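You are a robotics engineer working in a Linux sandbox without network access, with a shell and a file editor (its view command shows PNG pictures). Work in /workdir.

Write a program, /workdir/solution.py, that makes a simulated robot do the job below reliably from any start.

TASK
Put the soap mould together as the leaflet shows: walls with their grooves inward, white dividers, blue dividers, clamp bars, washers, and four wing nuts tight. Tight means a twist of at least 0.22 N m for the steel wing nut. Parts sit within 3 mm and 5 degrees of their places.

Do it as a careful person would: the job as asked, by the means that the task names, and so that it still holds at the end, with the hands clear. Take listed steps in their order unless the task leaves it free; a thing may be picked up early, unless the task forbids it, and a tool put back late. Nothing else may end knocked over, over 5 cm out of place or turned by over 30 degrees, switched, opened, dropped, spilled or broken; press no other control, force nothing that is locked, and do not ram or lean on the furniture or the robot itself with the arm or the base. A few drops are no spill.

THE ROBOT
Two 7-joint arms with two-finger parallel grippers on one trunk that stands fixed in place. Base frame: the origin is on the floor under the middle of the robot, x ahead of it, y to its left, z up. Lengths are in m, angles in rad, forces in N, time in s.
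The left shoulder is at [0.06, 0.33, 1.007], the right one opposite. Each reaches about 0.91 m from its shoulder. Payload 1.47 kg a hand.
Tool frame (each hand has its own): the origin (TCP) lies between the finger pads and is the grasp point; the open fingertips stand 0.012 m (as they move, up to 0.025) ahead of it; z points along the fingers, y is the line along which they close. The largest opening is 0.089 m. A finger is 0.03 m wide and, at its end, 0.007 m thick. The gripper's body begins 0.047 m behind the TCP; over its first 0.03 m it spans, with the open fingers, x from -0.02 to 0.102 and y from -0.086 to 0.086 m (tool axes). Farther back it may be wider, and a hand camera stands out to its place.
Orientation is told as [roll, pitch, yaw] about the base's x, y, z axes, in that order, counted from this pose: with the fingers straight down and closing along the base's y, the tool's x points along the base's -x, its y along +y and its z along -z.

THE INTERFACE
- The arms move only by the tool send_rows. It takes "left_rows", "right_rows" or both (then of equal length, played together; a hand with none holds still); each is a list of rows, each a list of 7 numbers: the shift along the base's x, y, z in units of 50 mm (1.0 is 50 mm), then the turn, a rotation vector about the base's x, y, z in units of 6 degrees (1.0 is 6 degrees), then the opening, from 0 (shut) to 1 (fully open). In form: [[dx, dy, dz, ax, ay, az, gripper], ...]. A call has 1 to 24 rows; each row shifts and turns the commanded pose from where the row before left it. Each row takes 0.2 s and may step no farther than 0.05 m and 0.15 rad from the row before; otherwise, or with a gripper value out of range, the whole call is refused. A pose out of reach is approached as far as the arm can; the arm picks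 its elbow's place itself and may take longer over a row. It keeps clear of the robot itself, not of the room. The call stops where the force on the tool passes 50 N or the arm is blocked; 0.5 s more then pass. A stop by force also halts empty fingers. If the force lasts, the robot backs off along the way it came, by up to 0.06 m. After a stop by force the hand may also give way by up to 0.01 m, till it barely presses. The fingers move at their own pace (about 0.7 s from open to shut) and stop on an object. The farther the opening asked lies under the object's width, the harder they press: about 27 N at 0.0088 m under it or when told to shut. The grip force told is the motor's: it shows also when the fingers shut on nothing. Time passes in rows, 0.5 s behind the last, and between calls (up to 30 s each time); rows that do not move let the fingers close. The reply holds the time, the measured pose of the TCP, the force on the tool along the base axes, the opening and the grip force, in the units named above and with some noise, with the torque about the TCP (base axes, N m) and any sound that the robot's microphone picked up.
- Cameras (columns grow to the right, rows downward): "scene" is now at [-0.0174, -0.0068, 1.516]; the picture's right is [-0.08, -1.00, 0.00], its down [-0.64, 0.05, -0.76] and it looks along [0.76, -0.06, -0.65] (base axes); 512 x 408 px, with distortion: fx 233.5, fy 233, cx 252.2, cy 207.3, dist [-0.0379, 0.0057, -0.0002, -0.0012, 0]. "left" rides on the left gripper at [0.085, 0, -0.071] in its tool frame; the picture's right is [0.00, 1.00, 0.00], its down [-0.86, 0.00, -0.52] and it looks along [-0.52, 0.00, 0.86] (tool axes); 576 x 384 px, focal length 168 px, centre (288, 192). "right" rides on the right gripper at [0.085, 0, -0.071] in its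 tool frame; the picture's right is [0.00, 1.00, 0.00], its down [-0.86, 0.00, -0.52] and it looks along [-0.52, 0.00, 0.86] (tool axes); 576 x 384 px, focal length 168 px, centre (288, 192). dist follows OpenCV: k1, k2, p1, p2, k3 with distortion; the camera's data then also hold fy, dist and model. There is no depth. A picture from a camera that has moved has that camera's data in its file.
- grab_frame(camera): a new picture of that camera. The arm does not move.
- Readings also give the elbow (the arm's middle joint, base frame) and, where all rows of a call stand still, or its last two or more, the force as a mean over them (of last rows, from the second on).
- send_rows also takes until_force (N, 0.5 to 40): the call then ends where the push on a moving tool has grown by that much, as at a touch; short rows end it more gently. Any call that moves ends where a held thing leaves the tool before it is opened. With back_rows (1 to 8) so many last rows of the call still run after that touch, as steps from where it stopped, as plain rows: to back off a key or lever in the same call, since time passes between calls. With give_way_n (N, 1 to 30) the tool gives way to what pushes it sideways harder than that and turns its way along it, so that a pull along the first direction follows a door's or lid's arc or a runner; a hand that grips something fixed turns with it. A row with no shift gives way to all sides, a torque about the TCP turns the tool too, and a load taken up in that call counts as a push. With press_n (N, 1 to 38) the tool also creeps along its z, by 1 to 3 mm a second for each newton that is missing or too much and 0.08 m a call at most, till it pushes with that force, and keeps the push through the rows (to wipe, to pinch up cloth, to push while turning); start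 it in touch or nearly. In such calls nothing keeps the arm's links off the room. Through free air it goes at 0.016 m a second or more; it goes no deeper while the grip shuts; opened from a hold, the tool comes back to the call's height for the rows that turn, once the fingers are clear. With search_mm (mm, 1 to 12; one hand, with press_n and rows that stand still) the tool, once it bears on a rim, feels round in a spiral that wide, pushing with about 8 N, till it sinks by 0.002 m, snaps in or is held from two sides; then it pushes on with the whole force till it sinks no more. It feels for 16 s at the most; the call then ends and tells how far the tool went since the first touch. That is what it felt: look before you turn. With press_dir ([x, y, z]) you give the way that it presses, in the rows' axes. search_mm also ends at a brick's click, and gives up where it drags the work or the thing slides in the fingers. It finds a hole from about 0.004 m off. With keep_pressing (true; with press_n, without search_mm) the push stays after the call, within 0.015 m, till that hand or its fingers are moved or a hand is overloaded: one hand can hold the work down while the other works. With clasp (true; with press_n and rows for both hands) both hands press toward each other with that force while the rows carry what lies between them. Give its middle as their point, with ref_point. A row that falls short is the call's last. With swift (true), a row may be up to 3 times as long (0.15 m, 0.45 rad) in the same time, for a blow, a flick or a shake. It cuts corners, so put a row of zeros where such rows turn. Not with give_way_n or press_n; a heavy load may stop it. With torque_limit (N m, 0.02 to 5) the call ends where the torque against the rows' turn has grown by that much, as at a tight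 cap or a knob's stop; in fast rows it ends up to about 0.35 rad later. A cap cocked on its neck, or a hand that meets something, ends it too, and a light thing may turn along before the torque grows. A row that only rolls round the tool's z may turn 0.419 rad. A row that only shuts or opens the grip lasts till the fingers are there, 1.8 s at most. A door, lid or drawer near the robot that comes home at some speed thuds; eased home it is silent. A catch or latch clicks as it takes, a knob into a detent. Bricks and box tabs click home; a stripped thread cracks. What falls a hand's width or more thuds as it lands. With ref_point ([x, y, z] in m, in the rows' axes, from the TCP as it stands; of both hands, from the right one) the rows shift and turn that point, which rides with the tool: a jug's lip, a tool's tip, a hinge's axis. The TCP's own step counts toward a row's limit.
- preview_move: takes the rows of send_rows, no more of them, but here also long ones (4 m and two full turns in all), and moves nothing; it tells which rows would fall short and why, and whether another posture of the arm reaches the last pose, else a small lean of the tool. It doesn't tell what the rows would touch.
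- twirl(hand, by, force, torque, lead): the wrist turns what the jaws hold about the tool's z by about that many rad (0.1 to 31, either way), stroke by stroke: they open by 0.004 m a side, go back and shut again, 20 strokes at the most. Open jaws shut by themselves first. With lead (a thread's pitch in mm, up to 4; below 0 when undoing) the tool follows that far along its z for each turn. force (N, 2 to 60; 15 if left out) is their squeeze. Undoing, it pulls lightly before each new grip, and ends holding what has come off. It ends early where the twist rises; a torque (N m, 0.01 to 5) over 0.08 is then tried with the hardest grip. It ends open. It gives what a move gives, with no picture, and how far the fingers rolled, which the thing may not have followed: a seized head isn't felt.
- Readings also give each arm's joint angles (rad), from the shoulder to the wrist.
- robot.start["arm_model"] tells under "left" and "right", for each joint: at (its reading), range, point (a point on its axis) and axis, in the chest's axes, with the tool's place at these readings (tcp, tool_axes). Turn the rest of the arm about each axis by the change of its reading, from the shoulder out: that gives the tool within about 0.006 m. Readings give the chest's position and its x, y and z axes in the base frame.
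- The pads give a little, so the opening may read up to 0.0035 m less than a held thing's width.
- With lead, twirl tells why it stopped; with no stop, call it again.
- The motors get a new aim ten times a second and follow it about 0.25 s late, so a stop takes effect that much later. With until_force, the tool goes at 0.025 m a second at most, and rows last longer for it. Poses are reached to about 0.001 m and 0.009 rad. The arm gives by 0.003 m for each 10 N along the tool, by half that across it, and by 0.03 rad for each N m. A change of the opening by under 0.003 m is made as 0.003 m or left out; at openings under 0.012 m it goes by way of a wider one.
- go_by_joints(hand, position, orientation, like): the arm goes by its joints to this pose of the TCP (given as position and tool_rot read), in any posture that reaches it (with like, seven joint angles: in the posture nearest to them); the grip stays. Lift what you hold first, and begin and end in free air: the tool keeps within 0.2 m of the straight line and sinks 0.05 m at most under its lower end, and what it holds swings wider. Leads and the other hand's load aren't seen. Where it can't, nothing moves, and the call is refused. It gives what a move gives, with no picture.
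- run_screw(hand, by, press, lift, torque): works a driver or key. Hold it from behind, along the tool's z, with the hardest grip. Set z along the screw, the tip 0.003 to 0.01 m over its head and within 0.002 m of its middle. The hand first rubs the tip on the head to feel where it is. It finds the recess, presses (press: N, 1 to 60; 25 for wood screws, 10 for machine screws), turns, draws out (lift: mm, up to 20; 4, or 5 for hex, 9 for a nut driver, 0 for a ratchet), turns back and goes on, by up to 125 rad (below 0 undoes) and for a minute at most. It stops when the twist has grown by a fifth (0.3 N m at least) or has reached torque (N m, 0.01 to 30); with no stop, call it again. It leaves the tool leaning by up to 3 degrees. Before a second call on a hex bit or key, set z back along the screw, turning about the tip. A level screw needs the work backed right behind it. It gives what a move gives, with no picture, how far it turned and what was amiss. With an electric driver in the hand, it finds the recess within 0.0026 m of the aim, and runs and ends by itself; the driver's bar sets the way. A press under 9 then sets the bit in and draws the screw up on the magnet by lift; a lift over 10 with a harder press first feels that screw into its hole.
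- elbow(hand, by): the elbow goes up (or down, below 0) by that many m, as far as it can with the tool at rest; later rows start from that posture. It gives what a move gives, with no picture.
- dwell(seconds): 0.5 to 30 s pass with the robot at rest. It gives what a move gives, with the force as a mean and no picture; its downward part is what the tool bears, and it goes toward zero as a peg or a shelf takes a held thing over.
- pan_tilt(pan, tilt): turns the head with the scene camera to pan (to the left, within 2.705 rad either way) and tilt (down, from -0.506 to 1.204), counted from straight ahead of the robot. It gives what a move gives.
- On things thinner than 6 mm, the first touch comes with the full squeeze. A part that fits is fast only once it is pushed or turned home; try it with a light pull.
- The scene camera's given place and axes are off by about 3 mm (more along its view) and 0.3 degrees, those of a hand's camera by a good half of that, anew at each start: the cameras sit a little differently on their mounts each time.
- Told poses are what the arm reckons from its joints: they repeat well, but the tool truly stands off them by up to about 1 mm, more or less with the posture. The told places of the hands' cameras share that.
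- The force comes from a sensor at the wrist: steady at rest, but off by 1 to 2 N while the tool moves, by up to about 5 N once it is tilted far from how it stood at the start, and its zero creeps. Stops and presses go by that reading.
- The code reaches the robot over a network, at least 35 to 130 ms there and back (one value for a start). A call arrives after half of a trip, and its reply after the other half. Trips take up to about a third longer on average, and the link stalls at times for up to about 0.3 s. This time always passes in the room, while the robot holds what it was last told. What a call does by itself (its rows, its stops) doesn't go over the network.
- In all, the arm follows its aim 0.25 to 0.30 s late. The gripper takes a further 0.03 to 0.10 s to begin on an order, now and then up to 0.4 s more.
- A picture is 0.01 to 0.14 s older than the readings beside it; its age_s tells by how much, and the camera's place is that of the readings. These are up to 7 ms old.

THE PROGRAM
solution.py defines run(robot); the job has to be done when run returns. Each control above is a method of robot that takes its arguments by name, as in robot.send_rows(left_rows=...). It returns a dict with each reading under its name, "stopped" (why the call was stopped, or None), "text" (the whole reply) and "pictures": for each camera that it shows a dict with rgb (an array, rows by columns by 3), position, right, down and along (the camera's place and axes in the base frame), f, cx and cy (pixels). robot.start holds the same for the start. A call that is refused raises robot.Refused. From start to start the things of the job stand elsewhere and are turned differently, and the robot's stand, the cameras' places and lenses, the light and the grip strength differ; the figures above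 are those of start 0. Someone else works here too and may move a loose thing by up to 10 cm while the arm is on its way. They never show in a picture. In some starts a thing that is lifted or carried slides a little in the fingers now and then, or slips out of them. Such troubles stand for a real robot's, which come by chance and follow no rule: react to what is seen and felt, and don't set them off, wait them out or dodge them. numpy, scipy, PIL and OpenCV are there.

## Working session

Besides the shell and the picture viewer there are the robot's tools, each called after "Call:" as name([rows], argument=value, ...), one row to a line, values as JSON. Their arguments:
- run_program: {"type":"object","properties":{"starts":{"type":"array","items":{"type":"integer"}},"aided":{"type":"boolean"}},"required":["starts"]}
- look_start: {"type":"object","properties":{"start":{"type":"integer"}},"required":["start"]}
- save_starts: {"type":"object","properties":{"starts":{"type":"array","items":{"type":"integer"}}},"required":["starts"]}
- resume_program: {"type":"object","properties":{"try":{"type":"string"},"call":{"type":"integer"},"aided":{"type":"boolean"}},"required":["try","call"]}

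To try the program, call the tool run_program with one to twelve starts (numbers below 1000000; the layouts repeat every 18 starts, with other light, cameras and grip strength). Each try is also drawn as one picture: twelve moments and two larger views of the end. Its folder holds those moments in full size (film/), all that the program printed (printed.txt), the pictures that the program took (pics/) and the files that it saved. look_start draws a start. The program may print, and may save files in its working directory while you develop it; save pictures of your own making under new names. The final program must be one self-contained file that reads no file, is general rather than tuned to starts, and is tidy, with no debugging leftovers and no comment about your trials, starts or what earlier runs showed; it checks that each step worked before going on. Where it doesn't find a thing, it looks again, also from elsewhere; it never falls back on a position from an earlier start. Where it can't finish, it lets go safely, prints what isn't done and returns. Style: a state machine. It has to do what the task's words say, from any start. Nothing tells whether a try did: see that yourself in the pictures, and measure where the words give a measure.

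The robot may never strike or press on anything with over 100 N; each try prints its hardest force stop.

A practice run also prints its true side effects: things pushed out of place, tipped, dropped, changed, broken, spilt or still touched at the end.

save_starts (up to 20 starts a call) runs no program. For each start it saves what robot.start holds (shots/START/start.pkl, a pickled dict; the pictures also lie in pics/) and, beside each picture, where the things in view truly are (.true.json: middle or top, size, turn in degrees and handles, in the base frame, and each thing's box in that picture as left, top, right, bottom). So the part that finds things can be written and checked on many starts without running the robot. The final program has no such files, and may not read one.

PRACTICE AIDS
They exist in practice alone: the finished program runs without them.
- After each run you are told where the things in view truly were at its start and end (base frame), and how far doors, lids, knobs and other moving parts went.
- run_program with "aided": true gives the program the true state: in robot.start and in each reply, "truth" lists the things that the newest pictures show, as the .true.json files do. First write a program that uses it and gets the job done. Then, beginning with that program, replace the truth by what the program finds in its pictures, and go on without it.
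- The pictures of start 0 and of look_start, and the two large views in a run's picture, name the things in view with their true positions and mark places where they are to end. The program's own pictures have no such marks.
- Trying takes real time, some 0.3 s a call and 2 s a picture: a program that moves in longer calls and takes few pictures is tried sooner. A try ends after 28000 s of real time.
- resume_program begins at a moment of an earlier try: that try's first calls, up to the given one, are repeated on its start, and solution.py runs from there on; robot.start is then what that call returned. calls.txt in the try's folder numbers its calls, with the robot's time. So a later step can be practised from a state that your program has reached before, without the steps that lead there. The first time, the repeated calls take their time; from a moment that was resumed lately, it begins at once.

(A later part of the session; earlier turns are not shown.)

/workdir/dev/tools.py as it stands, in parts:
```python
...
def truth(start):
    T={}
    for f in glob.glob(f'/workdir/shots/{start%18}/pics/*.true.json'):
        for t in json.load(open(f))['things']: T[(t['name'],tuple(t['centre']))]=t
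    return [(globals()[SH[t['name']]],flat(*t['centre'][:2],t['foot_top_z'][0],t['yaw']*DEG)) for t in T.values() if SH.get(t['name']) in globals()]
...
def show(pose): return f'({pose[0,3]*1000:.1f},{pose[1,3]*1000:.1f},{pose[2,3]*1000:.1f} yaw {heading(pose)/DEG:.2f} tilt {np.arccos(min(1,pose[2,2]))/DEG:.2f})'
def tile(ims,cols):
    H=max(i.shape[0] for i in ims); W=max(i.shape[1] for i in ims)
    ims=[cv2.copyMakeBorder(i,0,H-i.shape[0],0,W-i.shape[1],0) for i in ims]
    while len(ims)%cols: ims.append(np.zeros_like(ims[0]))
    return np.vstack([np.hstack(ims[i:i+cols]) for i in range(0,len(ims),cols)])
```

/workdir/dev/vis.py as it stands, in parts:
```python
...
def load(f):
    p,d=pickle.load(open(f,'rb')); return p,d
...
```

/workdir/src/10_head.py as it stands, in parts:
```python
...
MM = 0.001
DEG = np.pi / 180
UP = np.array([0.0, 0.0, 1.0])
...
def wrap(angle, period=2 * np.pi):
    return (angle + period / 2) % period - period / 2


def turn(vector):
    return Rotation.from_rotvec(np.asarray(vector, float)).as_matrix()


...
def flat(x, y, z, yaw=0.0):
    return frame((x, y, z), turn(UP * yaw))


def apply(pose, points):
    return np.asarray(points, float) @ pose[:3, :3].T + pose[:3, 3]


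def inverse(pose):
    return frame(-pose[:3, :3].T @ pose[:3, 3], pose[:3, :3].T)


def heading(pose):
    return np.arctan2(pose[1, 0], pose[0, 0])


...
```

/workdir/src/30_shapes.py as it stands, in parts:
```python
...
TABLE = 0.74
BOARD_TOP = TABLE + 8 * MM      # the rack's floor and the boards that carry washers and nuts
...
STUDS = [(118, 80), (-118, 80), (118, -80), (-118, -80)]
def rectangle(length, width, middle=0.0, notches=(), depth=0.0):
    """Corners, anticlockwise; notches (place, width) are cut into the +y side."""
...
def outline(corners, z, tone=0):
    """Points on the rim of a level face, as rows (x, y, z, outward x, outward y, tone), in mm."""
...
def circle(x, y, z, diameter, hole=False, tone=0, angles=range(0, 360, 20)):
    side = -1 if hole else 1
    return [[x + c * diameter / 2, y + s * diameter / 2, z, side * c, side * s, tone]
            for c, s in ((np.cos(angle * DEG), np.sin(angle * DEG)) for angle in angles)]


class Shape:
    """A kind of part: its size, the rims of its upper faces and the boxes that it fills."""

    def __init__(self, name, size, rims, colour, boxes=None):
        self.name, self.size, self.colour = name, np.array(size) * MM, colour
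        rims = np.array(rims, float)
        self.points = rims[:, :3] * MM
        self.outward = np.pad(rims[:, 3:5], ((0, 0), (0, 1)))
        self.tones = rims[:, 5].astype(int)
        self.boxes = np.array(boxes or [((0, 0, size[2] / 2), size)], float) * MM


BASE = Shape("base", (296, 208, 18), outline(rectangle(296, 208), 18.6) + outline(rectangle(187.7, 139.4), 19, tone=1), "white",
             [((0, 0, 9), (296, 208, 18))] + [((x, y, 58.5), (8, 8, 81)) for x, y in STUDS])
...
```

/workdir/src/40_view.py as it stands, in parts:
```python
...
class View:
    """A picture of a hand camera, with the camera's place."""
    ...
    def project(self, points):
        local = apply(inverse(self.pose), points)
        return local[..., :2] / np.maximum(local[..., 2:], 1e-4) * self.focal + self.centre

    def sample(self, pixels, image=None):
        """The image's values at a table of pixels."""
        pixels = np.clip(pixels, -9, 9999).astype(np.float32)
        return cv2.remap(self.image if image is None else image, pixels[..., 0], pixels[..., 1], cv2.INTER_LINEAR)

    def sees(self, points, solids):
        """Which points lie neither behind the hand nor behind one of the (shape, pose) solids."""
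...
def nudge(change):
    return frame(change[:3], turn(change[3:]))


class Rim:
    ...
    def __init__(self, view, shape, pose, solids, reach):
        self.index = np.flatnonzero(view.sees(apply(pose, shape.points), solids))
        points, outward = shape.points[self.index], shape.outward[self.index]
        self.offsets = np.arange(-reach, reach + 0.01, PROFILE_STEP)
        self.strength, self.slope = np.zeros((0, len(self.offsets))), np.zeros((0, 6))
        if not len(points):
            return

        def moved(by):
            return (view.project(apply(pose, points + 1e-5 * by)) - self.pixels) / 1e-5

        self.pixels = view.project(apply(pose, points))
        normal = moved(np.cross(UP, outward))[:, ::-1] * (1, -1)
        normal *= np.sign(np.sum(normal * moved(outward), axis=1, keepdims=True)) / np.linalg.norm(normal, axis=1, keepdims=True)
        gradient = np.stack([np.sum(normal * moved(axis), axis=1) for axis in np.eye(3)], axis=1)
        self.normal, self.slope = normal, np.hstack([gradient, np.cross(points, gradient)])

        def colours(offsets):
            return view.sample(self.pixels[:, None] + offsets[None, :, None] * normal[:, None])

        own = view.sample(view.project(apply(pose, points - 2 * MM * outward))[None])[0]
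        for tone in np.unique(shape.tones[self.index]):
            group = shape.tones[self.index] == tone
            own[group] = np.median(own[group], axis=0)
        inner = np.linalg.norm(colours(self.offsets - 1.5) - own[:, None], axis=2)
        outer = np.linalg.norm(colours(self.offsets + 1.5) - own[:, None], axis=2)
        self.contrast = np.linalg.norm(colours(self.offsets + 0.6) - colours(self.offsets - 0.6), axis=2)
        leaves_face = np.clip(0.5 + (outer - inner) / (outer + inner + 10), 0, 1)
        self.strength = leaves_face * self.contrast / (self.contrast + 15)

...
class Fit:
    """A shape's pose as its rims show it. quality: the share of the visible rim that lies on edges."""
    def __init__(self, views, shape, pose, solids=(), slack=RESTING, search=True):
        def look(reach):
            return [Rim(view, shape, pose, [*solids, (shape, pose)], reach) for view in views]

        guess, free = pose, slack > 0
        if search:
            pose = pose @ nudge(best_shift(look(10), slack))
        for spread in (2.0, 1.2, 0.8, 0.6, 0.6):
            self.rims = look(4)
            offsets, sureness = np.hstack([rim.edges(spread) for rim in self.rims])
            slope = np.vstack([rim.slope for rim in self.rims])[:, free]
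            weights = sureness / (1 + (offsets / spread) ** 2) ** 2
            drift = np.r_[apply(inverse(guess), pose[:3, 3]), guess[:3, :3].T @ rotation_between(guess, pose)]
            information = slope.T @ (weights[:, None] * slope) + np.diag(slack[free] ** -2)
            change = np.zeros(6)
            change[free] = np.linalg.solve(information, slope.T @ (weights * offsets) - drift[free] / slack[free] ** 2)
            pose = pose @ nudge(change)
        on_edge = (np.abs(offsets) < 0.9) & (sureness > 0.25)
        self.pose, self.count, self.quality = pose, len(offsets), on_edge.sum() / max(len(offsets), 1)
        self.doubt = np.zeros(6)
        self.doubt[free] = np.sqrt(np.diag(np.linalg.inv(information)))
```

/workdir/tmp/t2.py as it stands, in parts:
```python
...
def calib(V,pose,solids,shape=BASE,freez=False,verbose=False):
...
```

View /workdir/tmp/a.png

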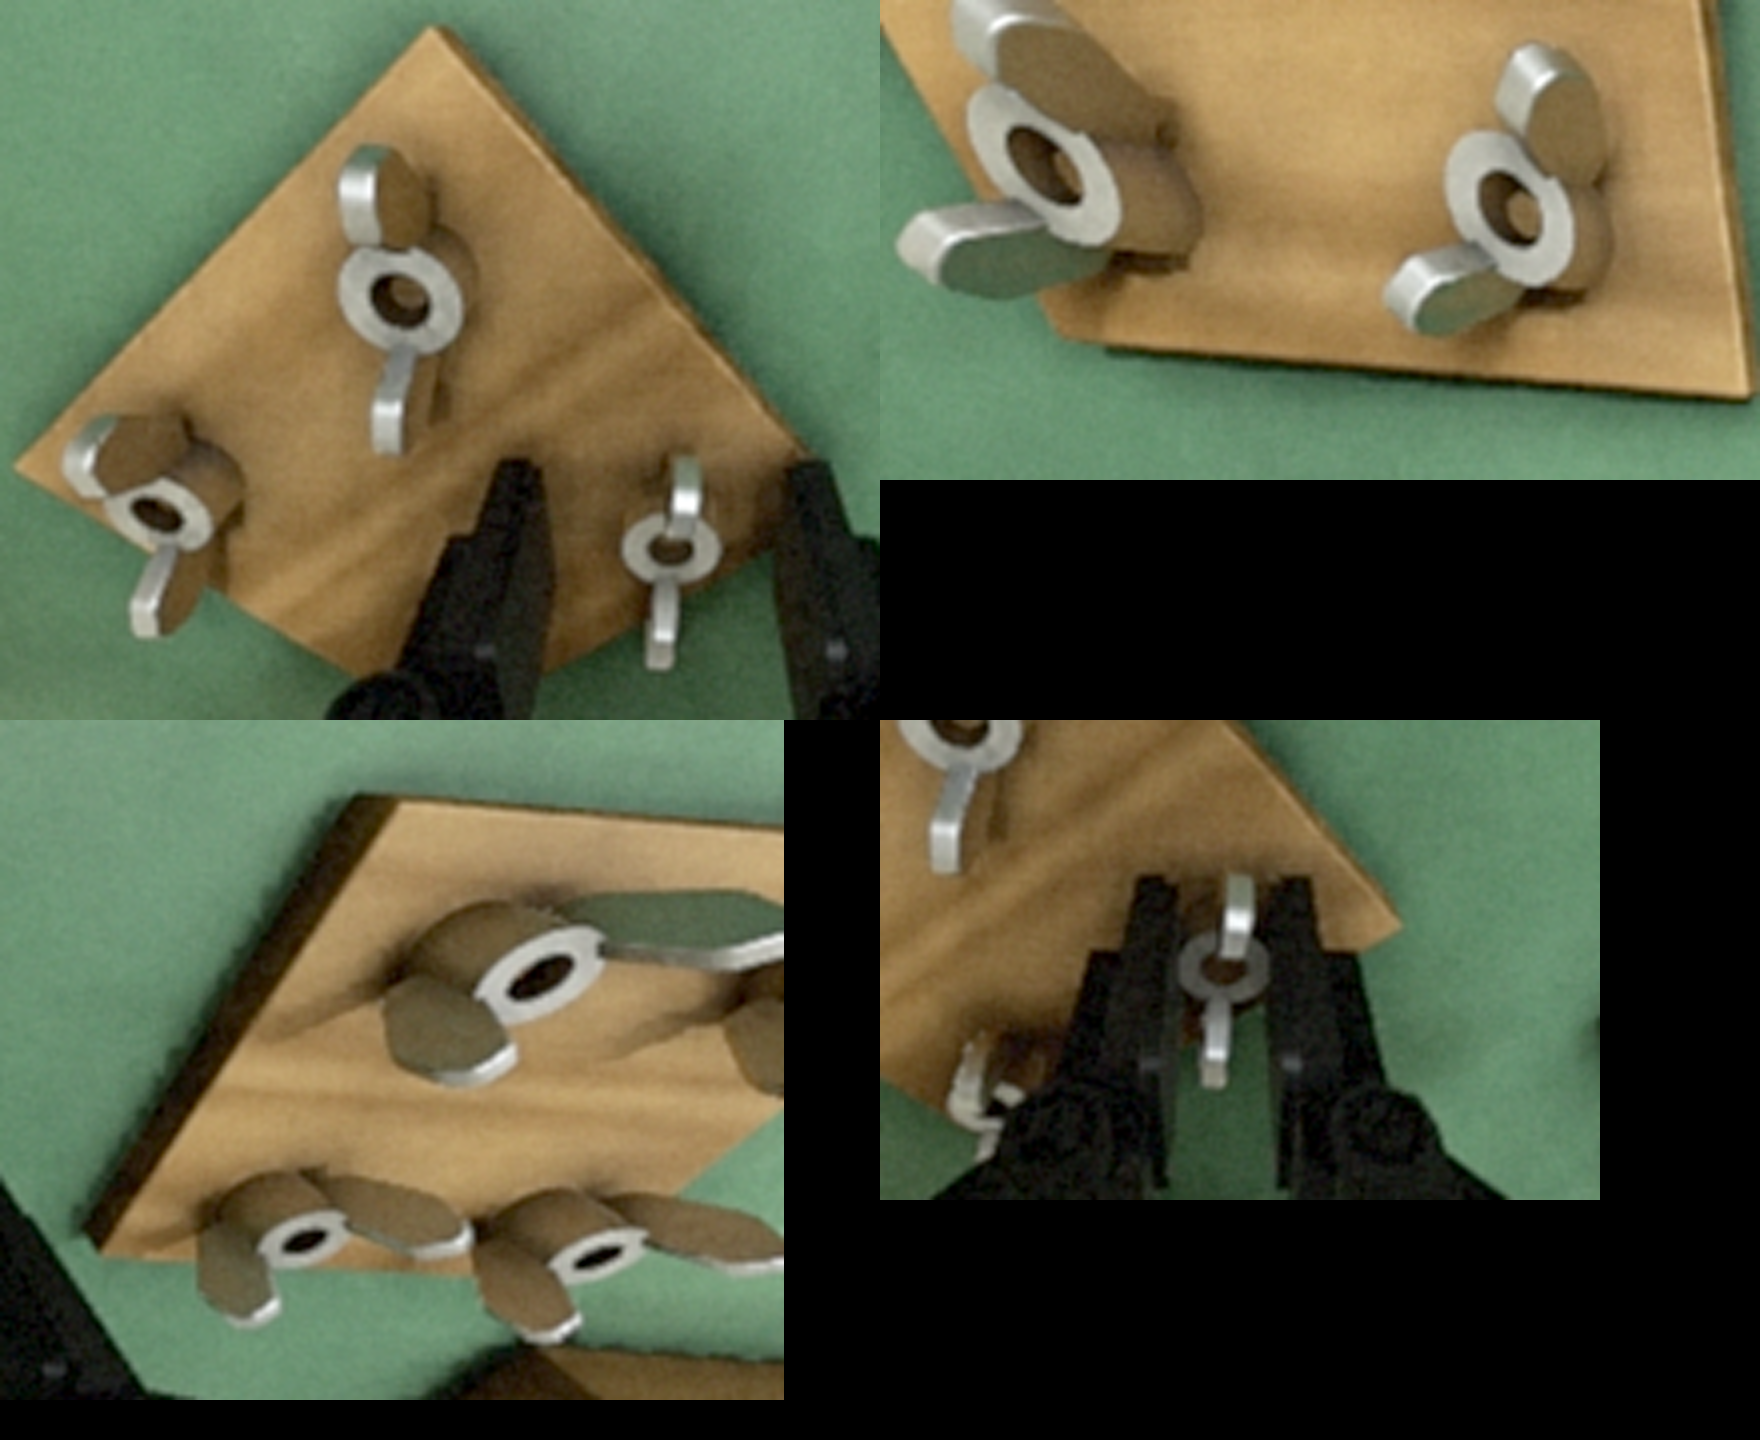

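```bash
cd /workdir; cat > tmp/t7.py <<'E'
exec(open('/workdir/dev/tools.py').read())
for s in range(18):
    st=pickle.load(open(f'shots/{s}/start.pkl','rb')); T=truth(s); o=f'{s:2d}'
    for side in ('left','right'):
        v=View(st['pictures'][side],0.089)
        body=np.median(v.image[350:380,230:340].reshape(-1,3),0)
        b=[p for sh,p in T if sh is BASE][0]
        P=apply(b,np.array([(x,y,19) for x in range(-80,81,20) for y in range(-60,61,20)])*MM); k=v.sees(P,[])
        lin=np.median(v.sample(v.project(P[k])[None])[0],0) if k.sum()>3 else np.zeros(3)
        P=np.array([(x,y,.74) for x in np.arange(.45,.65,.01) for y in np.arange(-.6,.6,.02)]); k=v.sees(P,[]); c=v.sample(v.project(P[k])[None])[0]; c=c[c[:,1]>c[:,0]]
        noise=np.std(v.image[350:380,260:310,1]-cv2.GaussianBlur(v.image,(0,0),2)[350:380,260:310,1])
        o+=f' | body {body.astype(int)} liner {lin.astype(int)} table {np.median(c,0).astype(int)} n {noise:.1f}'
    print(o)
E
python tmp/t7.py
```

```text
 0 | body [133 126 111] liner [212 209 195] table [ 68 104  68] n 0.6 | body [169 168 156] liner [226 227 217] table [ 70 109  74] n 1.4
 1 | body [154 147 140] liner [216 213 208] table [ 73 111  79] n 1.2 | body [192 189 180] liner [249 248 238] table [ 81 126  89] n 1.6
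 2 | body [148 129 105] liner [226 213 195] table [ 73 102  61] n 0.9 | body [180 168 144] liner [237 231 211] table [ 79 113  69] n 0.6
 3 | body [152 155 142] liner [233 246 243] table [ 70 116  80] n 1.2 | body [155 153 139] liner [227 226 213] table [ 69 109  72] n 1.8
 4 | body [138 144 133] liner [208 221 217] table [ 65 110  77] n 1.6 | body [150 152 141] liner [208 211 202] table [ 66 106  72] n 1.3
 5 | body [173 159 140] liner [239 232 219] table [ 88 129  84] n 0.6 | body [194 182 162] liner [247 237 218] table [ 87 123  79] n 1.1
 6 | body [183 162 133] liner [254 251 224] table [ 89 122  73] n 0.6 | body [175 165 144] liner [236 231 216] table [ 78 113  71] n 0.6
 7 | body [166 150 138] liner [248 237 231] table [ 86 126  88] n 0.7 | body [178 172 162] liner [232 228 218] table [ 80 120  84] n 1.1
 8 | body [142 122  93] liner [226 212 184] table [ 73 101  56] n 0.5 | body [184 168 138] liner [248 238 211] table [ 82 113  65] n 0.8
 9 | body [151 129 106] liner [227 208 184] table [ 75 104  62] n 1.1 | body [173 154 128] liner [245 228 206] table [ 81 113  70] n 1.6
10 | body [147 133 107] liner [224 214 195] table [ 70 102  61] n 0.7 | body [163 154 128] liner [221 216 194] table [ 67 100  59] n 0.9
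11 | body [149 141 120] liner [220 218 203] table [ 73 113  71] n 0.7 | body [190 186 166] liner [242 239 221] table [ 85 127  83] n 1.0
12 | body [181 172 152] liner [254 254 240] table [ 86 130  84] n 0.7 | body [170 165 149] liner [222 219 205] table [ 71 107  68] n 0.7
13 | body [162 153 138] liner [222 216 203] table [ 75 114  76] n 0.5 | body [175 174 166] liner [240 239 234] table [ 81 125  88] n 0.6
14 | body [164 150 119] liner [240 232 202] table [ 82 119  68] n 0.9 | body [163 168 150] liner [213 226 216] table [ 66 106  67] n 0.7
15 | body [182 169 154] liner [254 253 243] table [ 88 129  88] n 1.0 | body [165 158 147] liner [216 211 202] table [ 74 109  74] n 0.6
16 | body [166 146 122] liner [247 231 208] table [ 81 112  68] n 0.6 | body [181 164 140] liner [240 226 204] table [ 81 112  68] n 1.2
17 | body [153 146 128] liner [243 246 233] table [ 75 117  76] n 0.8 | body [149 140 122] liner [201 195 179] table [62 92 57] n 0.7
```

```bash
cd /workdir; python - <<'E'
s=open('src/30_shapes.py').read()
i=s.index('BASE = Shape')
s=s[:i]+'''def wing_rims():
    return [[end * radius, side * 1.75, z, 0, side, 0] for radius, z in ((10, 16), (12, 19), (14, 21), (16, 22), (18, 21.5))
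            for end in (1, -1) for side in (1, -1)]


BASE = Shape("base", (296, 208, 18.6), outline(rectangle(296, 208), 18.6) + outline(rectangle(187.7, 139.4), 19, tone=1),
             ("wood", "white"), [((0, 0, 9.3), (296, 208, 18.6))] + [((x, y, 58.5), (8, 8, 81)) for x, y in STUDS])
LONG_WALL = Shape("long wall", (268, 20, 45),
                  outline(rectangle(268, 20.2, 0, [(100, 15.2), (48, 7.3), (0, 7.3), (-48, 7.3), (-100, 15.2)], 5), 45)
                  + circle(118, 0, 45, 10.4, hole=True) + circle(-118, 0, 45, 10.4, hole=True), ("wood",))
SHORT_WALL = Shape("short wall", (148, 12, 45), outline(rectangle(146.2, 12.3, 0, [(24, 7.2), (-24, 7.2)], 4), 45), ("wood",))
WHITE_DIVIDER = Shape("white divider", (194, 4, 55),
                      [row for length, middle in ((46.2, -74.3), (41.8, -24), (41.8, 24), (46.2, 74.3))
                       for row in outline(rectangle(length, 4.3, middle), 55)], ("white",))
BLUE_DIVIDER = Shape("blue divider", (148, 4, 55), outline(rectangle(148.2, 4.3), 55), ("blue",))
BAR = Shape("clamp bar", (196, 32, 14.5), outline(rectangle(196, 32), 14.5)
            + circle(80, 0, 14.5, 10.5, hole=True) + circle(-80, 0, 14.5, 10.5, hole=True), ("wood",))
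WASHER = Shape("washer", (22, 22, 9), circle(0, 0, 9, 22, angles=range(0, 360, 10)), ("black",))
NUT = Shape("wing nut", (40, 16, 22), circle(0, 0, 11, 16, angles=[a + b for a in (0, 180) for b in range(30, 151, 10)])
            + circle(0, 0, 11, 7, hole=True) + wing_rims(), ("steel",),
            [((0, 0, 5.5), (14, 14, 11)), ((15, 0, 13), (8, 1.5, 16)), ((-15, 0, 13), (8, 1.5, 16))])
'''
s=s.replace('rims, colour, boxes','rims, colours, boxes').replace('self.colour = name, np.array(size) * MM, colour','self.colours = name, np.array(size) * MM, colours')
open('src/30_shapes.py','w').write(s)
E
cat > src/50_find.py <<'E'


# --------------------------------------------------------------------------- finding parts

CELL = 1.5 * MM


def likeness(pixels, colour):
    """How well pixels agree with a colour's name, from 0 to 1."""
    red, green, blue = np.moveaxis(pixels + 4, -1, 0)
    most, least = np.maximum(np.maximum(red, green), blue), np.minimum(np.minimum(red, green), blue)

    def ramp(value, none, full):
        return np.clip((value - none) / (full - none), 0, 1)

    if colour == "wood":
        return ramp(red / green, 1.0, 1.06) * ramp(red / blue, 1.25, 1.45) * ramp(most, 40, 70)
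    if colour == "green":
        return ramp(green / red, 1.02, 1.10) * ramp(green / blue, 0.95, 1.05)
    if colour == "blue":
        return ramp(blue / red, 1.15, 1.4) * ramp(blue / green, 0.95, 1.1)
    if colour == "black":
        return ramp(most, 130, 90) * ramp(most / least, 1.6, 1.35)
    dim, bright = (110, 160) if colour == "white" else (60, 110)
    return ramp(most, dim, bright) * ramp(most / least, 1.45, 1.3) * ramp(green / red, 1.2, 1.1)


def level_grid(low, high, z):
    xs, ys = np.arange(low[0], high[0], CELL), np.arange(low[1], high[1], CELL)
    return np.stack([*np.meshgrid(xs, ys), np.full((len(ys), len(xs)), z)], axis=-1)


def level_maps(views, grid, colours):
    """The views laid over one level: the edges (as doubled angles) and the likeness to each colour."""
    edges, likenesses, total = 0.0, 0.0, 0.0
    for view in views:
        pixels = view.project(grid)
        image = view.sample(pixels)
        weight = cv2.erode(view.sample(pixels, view.clear), np.ones((3, 3))) / np.sum((grid - view.pose[:3, 3]) ** 2, axis=-1)
        tensor = np.sum((cv2.Sobel(image, -1, 1, 0) + 1j * cv2.Sobel(image, -1, 0, 1)) ** 2, axis=-1)
        edges = edges + weight * tensor / (np.abs(tensor) + 90 ** 2)
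        likenesses = likenesses + weight * np.array([likeness(image, colour) for colour in colours])
        total = total + weight
    return edges / (total + 1), likenesses / (total + 1)


def stamp_mean(image, points, weights):
    """At each cell, the weighted mean of the image at the given offsets from it."""
    cells = np.rint(points[:, :2] / CELL).astype(int)
    half = np.abs(cells).max(axis=0)
    kernel = np.zeros(2 * half[::-1] + 1, np.float32)
    np.add.at(kernel, (cells[:, 1] + half[1], cells[:, 0] + half[0]), weights / len(points))
    return cv2.filter2D(np.float32(image), -1, kernel, borderType=cv2.BORDER_CONSTANT)


def candidates(views, shape, z, low, high, count):
    """The likeliest poses of a shape that stands at height z with its middle between two corners."""
    reach = np.hypot(*shape.size[:2]) / 2
    grid = level_grid(np.subtract(low, reach), np.add(high, reach), z + np.median(shape.points[:, 2]))
    edges, likenesses = level_maps(views, grid, shape.colours)
    edges = ndimage.gaussian_filter(edges, 0.7)
    best, best_yaw = np.zeros(grid.shape[:2]), np.zeros(grid.shape[:2])
    for yaw in [0.0] if shape is WASHER else np.arange(0, np.pi, min(3.5 * MM / reach, 0.2)):
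        points, outward = shape.points @ turn(UP * yaw).T, shape.outward @ turn(UP * yaw).T
        doubled = (outward[:, 0] + 1j * outward[:, 1]) ** 2
        score = stamp_mean(edges.real, points, doubled.real) + stamp_mean(edges.imag, points, doubled.imag)
        for tone, image in enumerate(likenesses):
            inside = (points - 2 * MM * outward)[shape.tones == tone]
            score *= stamp_mean(image, inside, np.ones(len(inside)))
        best_yaw[score > best] = yaw
        best = np.maximum(best, score)
    best *= np.all((grid[..., :2] >= low) & (grid[..., :2] <= high), axis=-1)
    peaks = np.argwhere((best == ndimage.maximum_filter(best, 9)) & (best > 0.04))
    peaks = sorted(map(tuple, peaks), key=lambda cell: -best[cell])[:count]
    return [flat(*grid[cell][:2], z, best_yaw[cell]) for cell in peaks]


def corners(shape, pose, margin=0.0):
    return apply(pose, [(x, y, 0) for x, y in rectangle(*(shape.size[:2] + 2 * margin))])[:, :2]


def gap(first, second):
    """The distance between two convex outlines across the side that parts them best; below 0 if they overlap."""
    sides = np.vstack([np.roll(outline, -1, axis=0) - outline for outline in (first, second)])
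    normals = sides[:, ::-1] * (1, -1) / np.linalg.norm(sides, axis=1, keepdims=True)
    one, other = first @ normals.T, second @ normals.T
    return np.max(np.maximum(one.min(axis=0) - other.max(axis=0), other.min(axis=0) - one.max(axis=0)))


def find(views, shape, heights, low, high, count, solids):
    """The best fits, up to count, of parts of this shape that stand free of the known solids."""
    fits = []
    for z in heights:
        for pose in candidates(views, shape, z, low, high, 3 * count + 4):
            ways = [pose, pose @ flat(0, 0, 0, np.pi)] if shape in (LONG_WALL, SHORT_WALL) else [pose]
            fits += [Fit(views, shape, way, solids) for way in ways]
    found = []
    for fit in sorted(fits, key=lambda fit: -fit.merit):
        taken = [(shape, other.pose) for other in found] + [
            (other, pose) for other, pose in solids if pose[2, 3] + other.size[2] > fit.pose[2, 3] + 2 * MM]
        if fit.good and all(gap(corners(shape, fit.pose, -1.5 * MM), corners(*solid, -1.5 * MM)) > 0 for solid in taken):
            found.append(fit)
    return found[:count]
E
python - <<'E'
s=open('/workdir/src/40_view.py').read()
s=s.replace('''        self.strength, self.slope = np.zeros((0, len(self.offsets))), np.zeros((0, 6))
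''','''        self.strength, self.slope, self.hue = np.zeros((0, len(self.offsets))), np.zeros((0, 6)), np.zeros(0)
''')
s=s.replace('''        for tone in np.unique(shape.tones[self.index]):
            group = shape.tones[self.index] == tone
''','''        self.hue = np.zeros(len(own))
        for tone in np.unique(shape.tones[self.index]):
            group = shape.tones[self.index] == tone
            self.hue[group] = likeness(own[group], shape.colours[tone])
''')
i=s.index('        on_edge = ')
s=s[:i]+'''        on_edge = (np.abs(offsets) < 0.9) & (sureness > 0.25) & (np.hstack([rim.hue for rim in self.rims]) > 0.3)
        index = np.hstack([rim.index for rim in self.rims])
        endwise = np.abs(shape.outward[index, 0]) > 0.7
        self.pose, self.count = pose, len(offsets)
        self.shares = [on_edge[group].sum() / (group.sum() + 1) for group in (endwise, ~endwise)]
        self.cover = len(np.unique(index)) / len(shape.points)
        self.merit = np.mean(self.shares) * min(1.0, 0.5 + self.cover)
        self.good = self.merit > 0.5
        self.doubt = np.zeros(6)
        self.doubt[free] = np.sqrt(np.diag(np.linalg.inv(information)))
'''
open('/workdir/src/40_view.py','w').write(s)
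E
cat > tmp/t8.py <<'E'
exec(open('/workdir/dev/tools.py').read())
import time
cal=pickle.load(open('tmp/calib.pkl','rb'))
for start in (18,19,27,34):
    D=pickle.load(open(f'runs/006_start{start}/views.pkl','rb'))
    T=truth(start)
    V=[View(d['pic'],d['width'],cal[start,d['side']][1]) for d in D[:8]]
    solids=[]
    for shape,z,n in ((BASE,TABLE,1),(LONG_WALL,TABLE,2),(BAR,TABLE,2),(SHORT_WALL,TABLE,2),(WHITE_DIVIDER,BOARD_TOP,2),(BLUE_DIVIDER,BOARD_TOP,3),(WASHER,BOARD_TOP,4),(NUT,BOARD_TOP,4)):
        t=time.time()
        F=find(V,shape,[z],(0.44,-0.66),(0.93,0.6),n+2,solids); o=f'{start} {shape.name} {time.time()-t:.1f}s'
        for f in F:
            tt=[p for s,p in T if s is shape]
            if tt:
                p=min(tt,key=lambda p:np.linalg.norm(p[:2,3]-f.pose[:2,3]))
                o+=f' | {np.linalg.norm(p[:2,3]-f.pose[:2,3])*1000:.1f}mm {wrap(heading(p)-heading(f.pose))/DEG:.0f}° m={f.merit:.2f}'
            else: o+=f' | {f.pose[0,3]*1000:.0f},{f.pose[1,3]*1000:.0f},{heading(f.pose)/DEG:.0f} m={f.merit:.2f}'
        print(o); solids+=[(shape,f.pose) for f in F[:n]]
E
python tmp/t8.py
```

```text
18 base 15.3s | 0.9mm 180° m=0.96
18 long wall 9.1s | 0.5mm -0° m=0.96 | 0.8mm 0° m=0.94
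18 clamp bar 5.0s | 0.3mm -180° m=0.88 | 0.6mm -180° m=0.83
18 short wall 4.9s | 1.2mm -0° m=0.98 | 0.9mm 0° m=0.97
18 white divider 5.0s | 0.5mm 180° m=0.94 | 1.2mm 180° m=0.89
18 blue divider 3.7s | 0.7mm 180° m=0.97 | 0.8mm 180° m=0.97 | 1.2mm 180° m=0.97
18 washer 0.7s | 1.6mm -98° m=0.95
18 wing nut 2.2s | 574,-288,130 m=0.88 | 578,-228,127 m=0.82 | 520,-224,113 m=0.76 | 516,-282,102 m=0.73
19 base 15.5s | 1.1mm -180° m=0.91
19 long wall 8.6s | 0.4mm 0° m=0.83 | 0.4mm -0° m=0.82
19 clamp bar 4.8s | 0.9mm 180° m=0.87 | 1.2mm -180° m=0.84
19 short wall 4.9s | 0.1mm 0° m=0.94 | 0.5mm -0° m=0.93
19 white divider 5.3s | 0.7mm -180° m=0.95 | 1.2mm -180° m=0.94
19 blue divider 3.7s | 0.5mm -180° m=0.98 | 0.8mm -180° m=0.97 | 1.3mm -180° m=0.97
19 washer 0.6s | 2.2mm -94° m=0.68
19 wing nut 2.1s | 575,-235,96 m=0.73 | 530,-199,95 m=0.62
27 base 13.6s | 0.9mm -180° m=0.71
27 long wall 8.6s | 1.1mm 0° m=0.94 | 0.8mm -0° m=0.94
27 clamp bar 5.1s | 0.5mm 180° m=0.98 | 0.6mm 180° m=0.97
27 short wall 5.1s | 1.3mm 1° m=0.94 | 0.8mm -0° m=0.93
27 white divider 5.2s | 0.9mm 0° m=0.98 | 0.6mm 0° m=0.97
27 blue divider 3.9s | 0.4mm 0° m=0.97 | 0.6mm 0° m=0.95 | 0.2mm 0° m=0.94
27 washer 0.7s | 0.7mm -106° m=0.81 | 1.0mm -106° m=0.77 | 1.1mm -106° m=0.73 | 1.1mm -106° m=0.68
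27 wing nut 2.2s | 584,-338,150 m=0.91 | 528,-355,151 m=0.90 | 567,-281,151 m=0.88 | 511,-297,84 m=0.80
34 base 13.7s | 0.7mm 180° m=0.98
34 long wall 8.5s | 0.6mm 0° m=0.91 | 0.9mm -0° m=0.90
34 clamp bar 4.5s | 1.4mm 180° m=0.90 | 0.7mm 180° m=0.79
34 short wall 4.9s | 1.1mm -0° m=0.99 | 0.9mm -0° m=0.97
34 white divider 4.8s | 0.6mm -0° m=0.95 | 0.4mm -0° m=0.94
34 blue divider 3.8s | 0.3mm -0° m=0.97 | 1.1mm -0° m=0.95 | 0.5mm -0° m=0.95
34 washer 0.5s | 1.7mm -82° m=0.82 | 1.3mm -82° m=0.58
34 wing nut 2.2s | 568,-279,94 m=0.77 | 540,-200,112 m=0.76 | 593,-224,107 m=0.73
```

```bash
cd /workdir; cat > tmp/t9.py <<'E'
exec(open('/workdir/dev/tools.py').read())
cal=pickle.load(open('tmp/calib.pkl','rb'))
HUB=Shape('hub',(16,16,11),circle(0, 0, 11, 16, angles=range(0,360,15))+ circle(0, 0, 11, 7, hole=True),("steel",))
ims=[]
for start in (18,19,27,34):
    D=pickle.load(open(f'runs/006_start{start}/views.pkl','rb'))
    V=[View(d['pic'],d['width'],cal[start,d['side']][1]) for d in D if d['side']=='right']
    F=find(V,HUB,[BOARD_TOP],(0.45,-0.4),(0.65,-0.15),4,[])
    out=[]
    for f in F:
        g=Fit(V,HUB,f.pose,[],np.array([2,2,3,0,0,0])*MM); 
        res=np.concatenate([np.c_[r.index,r.edges(1.)[0]/np.abs(np.sum(r.slope[:,:3]*HUB.outward[r.index],1))*1000] for r in g.rims if len(r.index)])
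        print(start,show(g.pose),round(g.merit,2),'outer',np.median(res[res[:,0]<24,1]).round(2),'hole',np.median(res[res[:,0]>=24,1]).round(2)); out.append(g.pose)
    P=np.array([p[:2,3] for p in out]); print(np.sort(np.linalg.norm(P[:,None]-P,axis=2)[np.triu_indices(len(P),1)])*1000)
    if start in (18,27):
      for z in (0.748,0.760,0.764,0.768,0.770):
        c=P.mean(0); xs=np.arange(-.07,.07,.0004); G=np.stack([*np.meshgrid(c[0]+xs,c[1]+xs),np.full((len(xs),)*2,z)],-1)
        num=0;den=0
        for v in V:
            px=v.project(G); w=v.sample(px,v.clear)/np.sum((G-v.pose[:3,3])**2,-1)**2; num=num+w[...,None]*v.sample(px); den=den+w
        im=np.uint8(255*(num/den[...,None]/255)**.7)[...,::-1].copy()
        for k in range(0,350,25): cv2.line(im,(k,0),(k,6),(0,0,255)); cv2.line(im,(0,k),(6,k),(0,0,255))
        ims.append(im)
    V=[View(d['pic'],d['width'],cal[start,d['side']][1]) for d in D if d['side']=='left']
    F=find(V,WASHER,[BOARD_TOP],(0.45,0.15),(0.65,0.45),4,[])
    for f in F:
        g=Fit(V,WASHER,f.pose,[],np.array([2,2,3,0,0,0])*MM); print('   washer',show(g.pose),round(g.merit,2))
cv2.imwrite('tmp/a.png',tile(ims,5))
E
python tmp/t9.py
```

```text
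18 (519.5,-224.2,747.3 yaw 171.89 tilt 0.00) 0.92 outer 0.05 hole -0.38
18 (577.6,-228.1,747.6 yaw 22.92 tilt 0.00) 0.88 outer 0.14 hole -0.37
18 (573.4,-287.9,747.4 yaw 160.43 tilt 0.00) 0.86 outer 0.16 hole -0.24
18 (515.0,-284.1,747.1 yaw 160.43 tilt 0.00) 0.91 outer 0.19 hole -0.27
[58.3  58.5  60.03 60.16 83.56 84.04]
19 (529.3,-199.0,747.3 yaw 34.38 tilt 0.00) 0.77 outer 0.15 hole -0.26
19 (575.1,-234.9,747.3 yaw 45.84 tilt 0.00) 0.76 outer 0.2 hole -0.28
19 (538.2,-281.8,747.5 yaw 22.92 tilt 0.00) 0.65 outer 0.17 hole -0.24
19 (492.6,-246.2,747.6 yaw 171.89 tilt 0.00) 0.62 outer 0.02 hole -0.09
[57.84 58.16 59.74 59.75 83.25 83.29]
27 (583.9,-338.8,748.1 yaw 45.84 tilt 0.00) 0.93 outer 0.04 hole -0.48
27 (528.4,-355.1,748.3 yaw 68.75 tilt 0.00) 0.9 outer -0.03 hole -0.13
27 (566.7,-281.2,748.0 yaw 160.43 tilt 0.00) 0.83 outer -0.03 hole -0.48
27 (511.0,-297.6,748.0 yaw 57.30 tilt 0.00) 0.82 outer -0.0 hole -0.43
[57.9  58.06 60.08 60.09 83.2  83.79]
   washer (571.7,307.8,748.4 yaw -0.00 tilt 0.00) 0.7
   washer (532.7,381.5,748.7 yaw 0.00 tilt 0.00) 0.7
   washer (588.6,365.4,748.6 yaw 0.00 tilt 0.00) 0.67
   washer (516.3,323.8,748.4 yaw 0.00 tilt 0.00) 0.58
34 (539.2,-201.1,747.8 yaw 80.21 tilt 0.00) 0.83 outer 0.19 hole -0.02
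34 (592.2,-224.6,747.7 yaw 34.38 tilt 0.00) 0.76 outer 0.17 hole -0.22
34 (567.8,-279.6,747.5 yaw 34.38 tilt 0.00) 0.78 outer 0.21 hole -0.14
34 (514.6,-256.4,747.5 yaw 34.38 tilt 0.00) 0.67 outer 0.22 hole -0.1
[58.   58.02 60.26 60.45 83.58 83.85]
```

View /workdir/tmp/a.png

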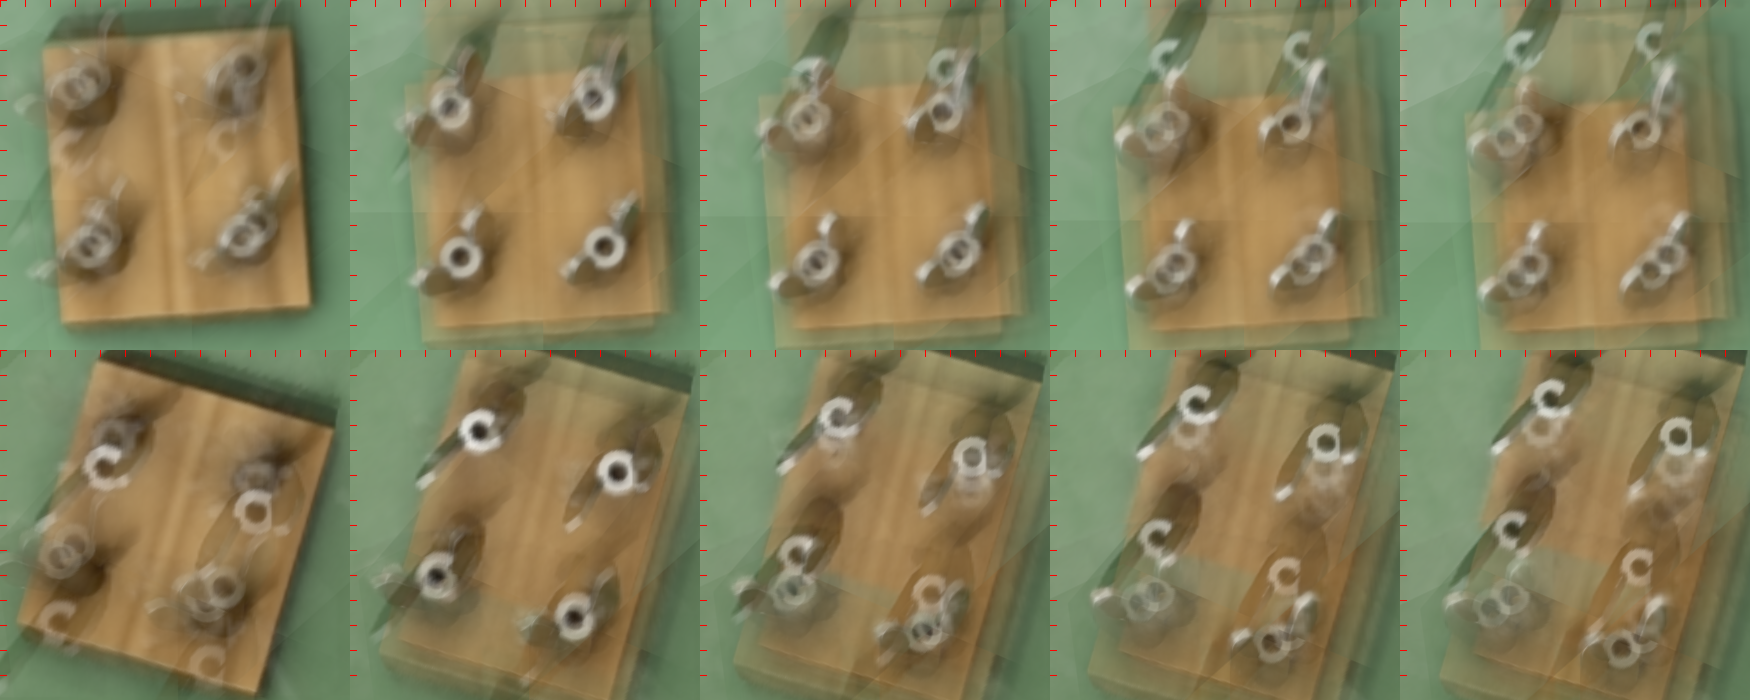

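```bash
cd /workdir; python - <<'E'
s=open('src/30_shapes.py').read()
i=s.index('def wing_rims'); j=s.index('BASE = Shape')
s=s[:i]+s[j:]
i=s.index('NUT = Shape')
s=s[:i]+'''NUT = Shape("wing nut", (40, 16, 22), circle(0, 0, 10.6, 16.2, angles=[a + b for a in (0, 180) for b in range(30, 151, 10)])
            + circle(0, 0, 10.6, 7.4, hole=True), ("steel",),
            [((0, 0, 5.3), (14, 14, 10.6)), ((15, 0, 13), (8, 1.5, 16)), ((-15, 0, 13), (8, 1.5, 16))])
BOARD = Shape("board", (112, 98, 8), outline(rectangle(112, 98), 8), ("wood",))
WING_CRESTS = np.array([(end * x, 0, z) for x, z in ((10, 16), (12, 19), (14, 21), (16, 22), (18, 21)) for end in (1, -1)]) * MM
'''
open('src/30_shapes.py','w').write(s)

s=open('src/50_find.py').read()
s=s.replace('''CELL = 1.5 * MM


''','''''').replace('finding parts\n\ndef likeness','finding parts\n\ndef likeness')
s=s.replace('''def level_grid(low, high, z):
    xs, ys = np.arange(low[0], high[0], CELL), np.arange(low[1], high[1], CELL)''','''def level_grid(low, high, z, cell):
    xs, ys = np.arange(low[0], high[0], cell), np.arange(low[1], high[1], cell)''')
s=s.replace('''def stamp_mean(image, points, weights):
    """At each cell, the weighted mean of the image at the given offsets from it."""
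    cells = np.rint(points[:, :2] / CELL).astype(int)''','''def stamp_mean(image, offsets, weights):
    """At each cell, the weighted mean of the image at the given offsets from it."""
    cells = np.rint(offsets[:, :2]).astype(int)''').replace('weights / len(points))','weights / len(cells))')
i=s.index('def candidates'); j=s.index('def corners')
s=s[:i]+'''def candidates(views, shape, z, low, high, count):
    """The likeliest poses of a shape that stands at height z with its middle between two corners."""
    reach = np.hypot(*shape.size[:2]) / 2
    cell = (2.5 if shape.size[0] * shape.size[1] > 0.005 else 1.5) * MM
    grid = level_grid(np.subtract(low, reach), np.add(high, reach), z + np.median(shape.points[:, 2]), cell)
    edges, likenesses = level_maps(views, grid, shape.colours)
    edges = ndimage.gaussian_filter(edges, 0.7)
    best, best_yaw = np.zeros(grid.shape[:2]), np.zeros(grid.shape[:2])
    for yaw in np.arange(0, np.pi, 2.3 * cell / reach if reach > 0.03 else np.pi / 3):
        points, outward = shape.points @ turn(UP * yaw).T, shape.outward @ turn(UP * yaw).T
        doubled = (outward[:, 0] + 1j * outward[:, 1]) ** 2
        score = stamp_mean(edges.real, points / cell, doubled.real) + stamp_mean(edges.imag, points / cell, doubled.imag)
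        for tone, image in enumerate(likenesses):
            inside = (points - 2 * MM * outward)[shape.tones == tone]
            score *= stamp_mean(image, inside / cell, np.ones(len(inside)))
        best_yaw[score > best] = yaw
        best = np.maximum(best, score)
    best *= np.all((grid[..., :2] >= low) & (grid[..., :2] <= high), axis=-1)
    peaks = np.argwhere((best == ndimage.maximum_filter(best, 9)) & (best > 0.04))
    peaks = sorted(map(tuple, peaks), key=lambda peak: -best[peak])[:count]
    return [flat(*grid[peak][:2], z, best_yaw[peak]) for peak in peaks]


def along_wings(views, pose):
    """A nut's pose, turned so that its x lies along the bright crests of the wings."""
    yaws = np.arange(-90, 90, 4) * DEG
    crests = np.array([apply(pose @ flat(0, 0, 0, yaw), WING_CRESTS) for yaw in yaws])
    shine = 0.0
    for view in views:
        pixels = view.project(crests)
        colours = view.sample(pixels)
        shine = shine + (likeness(colours, "steel") * colours.min(axis=-1) * view.sample(pixels, view.clear)).sum(axis=1)
    return pose @ flat(0, 0, 0, yaws[np.argmax(ndimage.gaussian_filter1d(shine, 1.5, mode="wrap"))])


'''+s[j:]
s=s.replace('''            ways = [pose, pose @ flat(0, 0, 0, np.pi)] if shape in (LONG_WALL, SHORT_WALL) else [pose]
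''','''            ways = [along_wings(views, pose) if shape is NUT else pose]
            if shape in (LONG_WALL, SHORT_WALL):
                ways.append(pose @ flat(0, 0, 0, np.pi))
''')
s+='''

def green_map(views, low, high, cell):
    """Where the bare table shows in at least one view."""
    grid = level_grid(low, high, TABLE, cell)
    green = [likeness(view.sample(pixels), "green") * view.sample(pixels, view.clear)
             for view in views for pixels in [view.project(grid)]]
    return grid, np.max(green, axis=0) > 0.5


def calibrate(views, base):
    """The error in a camera's told place, from views of the base with the hand turned every way."""
    slack = np.array([0.01, 0.01, 1e-6, 1e-6, 1e-6, 0.05, 0.003, 0.003, 0.003, 0.004, 0.004, 0.004])
    error = np.zeros(6)
    for spread in (5, 4, 3, 2, 1.2, 0.8, 0.6, 0.6):
        information, pull, hits = np.diag(slack ** -2), np.r_[np.zeros(6), -error / slack[6:] ** 2], []
        for view in views:
            view.pose = view.told @ nudge(error)
            rim = Rim(view, BASE, base, [(BASE, base)], max(4, 2 * spread))
            offsets, sureness = rim.edges(spread)
            seen_from = inverse(base) @ view.pose
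            axes, place = seen_from[:3, :3], seen_from[:3, 3]
            transfer = np.block([[axes, np.cross(place, axes.T).T], [np.zeros((3, 3)), axes]])
            slope, weights = np.hstack([rim.slope, -rim.slope @ transfer]), sureness / (1 + (offsets / spread) ** 2) ** 2
            information += slope.T @ (weights[:, None] * slope)
            pull += slope.T @ (weights * offsets)
            hits += list((np.abs(offsets) < 0.7) & (sureness > 0.25))
        change = np.linalg.solve(information, pull)
        base, error = base @ nudge(change[:6]), error + change[6:]
    return nudge(error), np.mean(hits)
'''
open('src/50_find.py','w').write(s)
E
cat > tmp/t8.py <<'E'
exec(open('/workdir/dev/tools.py').read())
import time
cal=pickle.load(open('tmp/calib.pkl','rb'))
for start in (18,19,27,34):
    D=pickle.load(open(f'runs/006_start{start}/views.pkl','rb'))
    T=truth(start); b=[p for s,p in T if s is BASE][0]
    for side in ('left','right'):
        S=[d for d in D if d['side']==side]
        o=f'{start} {side}'
        for sub in ([0,1,2,3,4,6,7,9],[0,1,2,3,4,5,8,9],[0,1,2,3,4,5,6,7,8,9],list(range(14))):
            C,q=calibrate([View(S[i]['pic'],S[i]['width']) for i in sub],b@flat(.002,.002,0,.005))
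            p=np.array([0,0.02,0.14]); R=np.array([[0,1,0],[-.856,0,-.516],[-.516,0,.856]]).T
            o+=f' | {R@(apply(C,p)-apply(cal[start,side][1],p))*1000} {q:.2f}'
        print(o)
    V=[View(d['pic'],d['width'],cal[start,d['side']][1]) for d in D if d['name']!='f']
    solids=[]
    for shape,z,n in ((BASE,TABLE,1),(BOARD,TABLE,2),(NUT,BOARD_TOP,4)):
        t=time.time()
        F=find(V if shape is NUT else V[:8],shape,[z],(0.44,-0.66),(0.93,0.6),n+2,solids); o=f'{start} {shape.name} {time.time()-t:.1f}s'
        for f in F: o+=f' | {f.pose[0,3]*1000:.0f},{f.pose[1,3]*1000:.0f},{heading(f.pose)/DEG%180:.0f} m={f.merit:.2f}'
        print(o); solids+=[(shape,f.pose) for f in F[:n]]
E
python tmp/t8.py
```

```text
18 left | [-0.23  0.01  0.01] 0.99 | [ 0.07  0.   -0.06] 0.98 | [ 0.04 -0.   -0.04] 0.98 | [-0.01 -0.    0.  ] 0.98
18 right | [-0.17  0.02  0.09] 0.97 | [0.11 0.25 0.15] 0.96 | [-0.07  0.06  0.08] 0.94 | [-0.  0. -0.] 0.96
18 base 4.7s | 763,-45,87 m=0.96
18 board 1.7s | 532,301,82 m=0.83 | 547,-255,86 m=0.64
18 wing nut 4.1s | 515,-284,126 m=0.92 | 573,-288,130 m=0.90 | 519,-224,130 m=0.90 | 577,-228,130 m=0.86 | 502,272,98 m=0.62
19 left | [-0.11 -0.07  0.03] 0.99 | [ 0.05 -0.01 -0.02] 0.98 | [-0.01 -0.02 -0.  ] 0.98 | [ 0.  0. -0.] 0.98
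19 right | [-0.22  0.07  0.05] 0.95 | [-0.01  0.04  0.11] 0.94 | [-0.07  0.04 -0.01] 0.94 | [-0.  0.  0.] 0.95
19 base 4.2s | 756,-35,80 m=0.91
19 board 1.6s | 524,300,86 m=0.81 | 535,-240,52 m=0.51
19 wing nut 4.2s | 575,-235,94 m=0.56
27 left | [-0.11 -0.03  0.04] 0.84 | [0.29 0.02 0.28] 0.82 | [-0.04  0.07  0.03] 0.85 | [-0.02  0.05  0.03] 0.86
27 right | [-0.02  0.03  0.08] 0.93 | [-0.1   0.19  0.1 ] 0.94 | [-0.02  0.03  0.06] 0.94 | [-0.  0.  0.] 0.95
27 base 4.6s | 721,-44,89 m=0.71
27 board 1.5s | 548,-317,106 m=0.76 | 553,345,74 m=0.75
27 wing nut 3.9s | 528,-356,150 m=0.96 | 584,-339,154 m=0.93 | 511,-298,154 m=0.91 | 566,-281,150 m=0.88 | 519,322,78 m=0.52 | 532,379,142 m=0.52
34 left | [ 0.   -0.09  0.1 ] 0.97 | [ 0.02 -0.02 -0.03] 0.98 | [0.04 0.01 0.02] 0.98 | [-0. -0.  0.] 0.98
34 right | [-0.2   0.07  0.15] 0.96 | [0.22 0.34 0.01] 0.96 | [0.08 0.02 0.06] 0.95 | [ 0.  0. -0.] 0.96
34 base 4.8s | 775,-55,98 m=0.98
34 board 1.7s | 520,239,98 m=0.64 | 555,-239,66 m=0.59
34 wing nut 3.9s | 539,-201,110 m=0.75 | 568,-279,110 m=0.74 | 592,-225,110 m=0.69 | 515,-256,110 m=0.64 | 488,258,162 m=0.51
```

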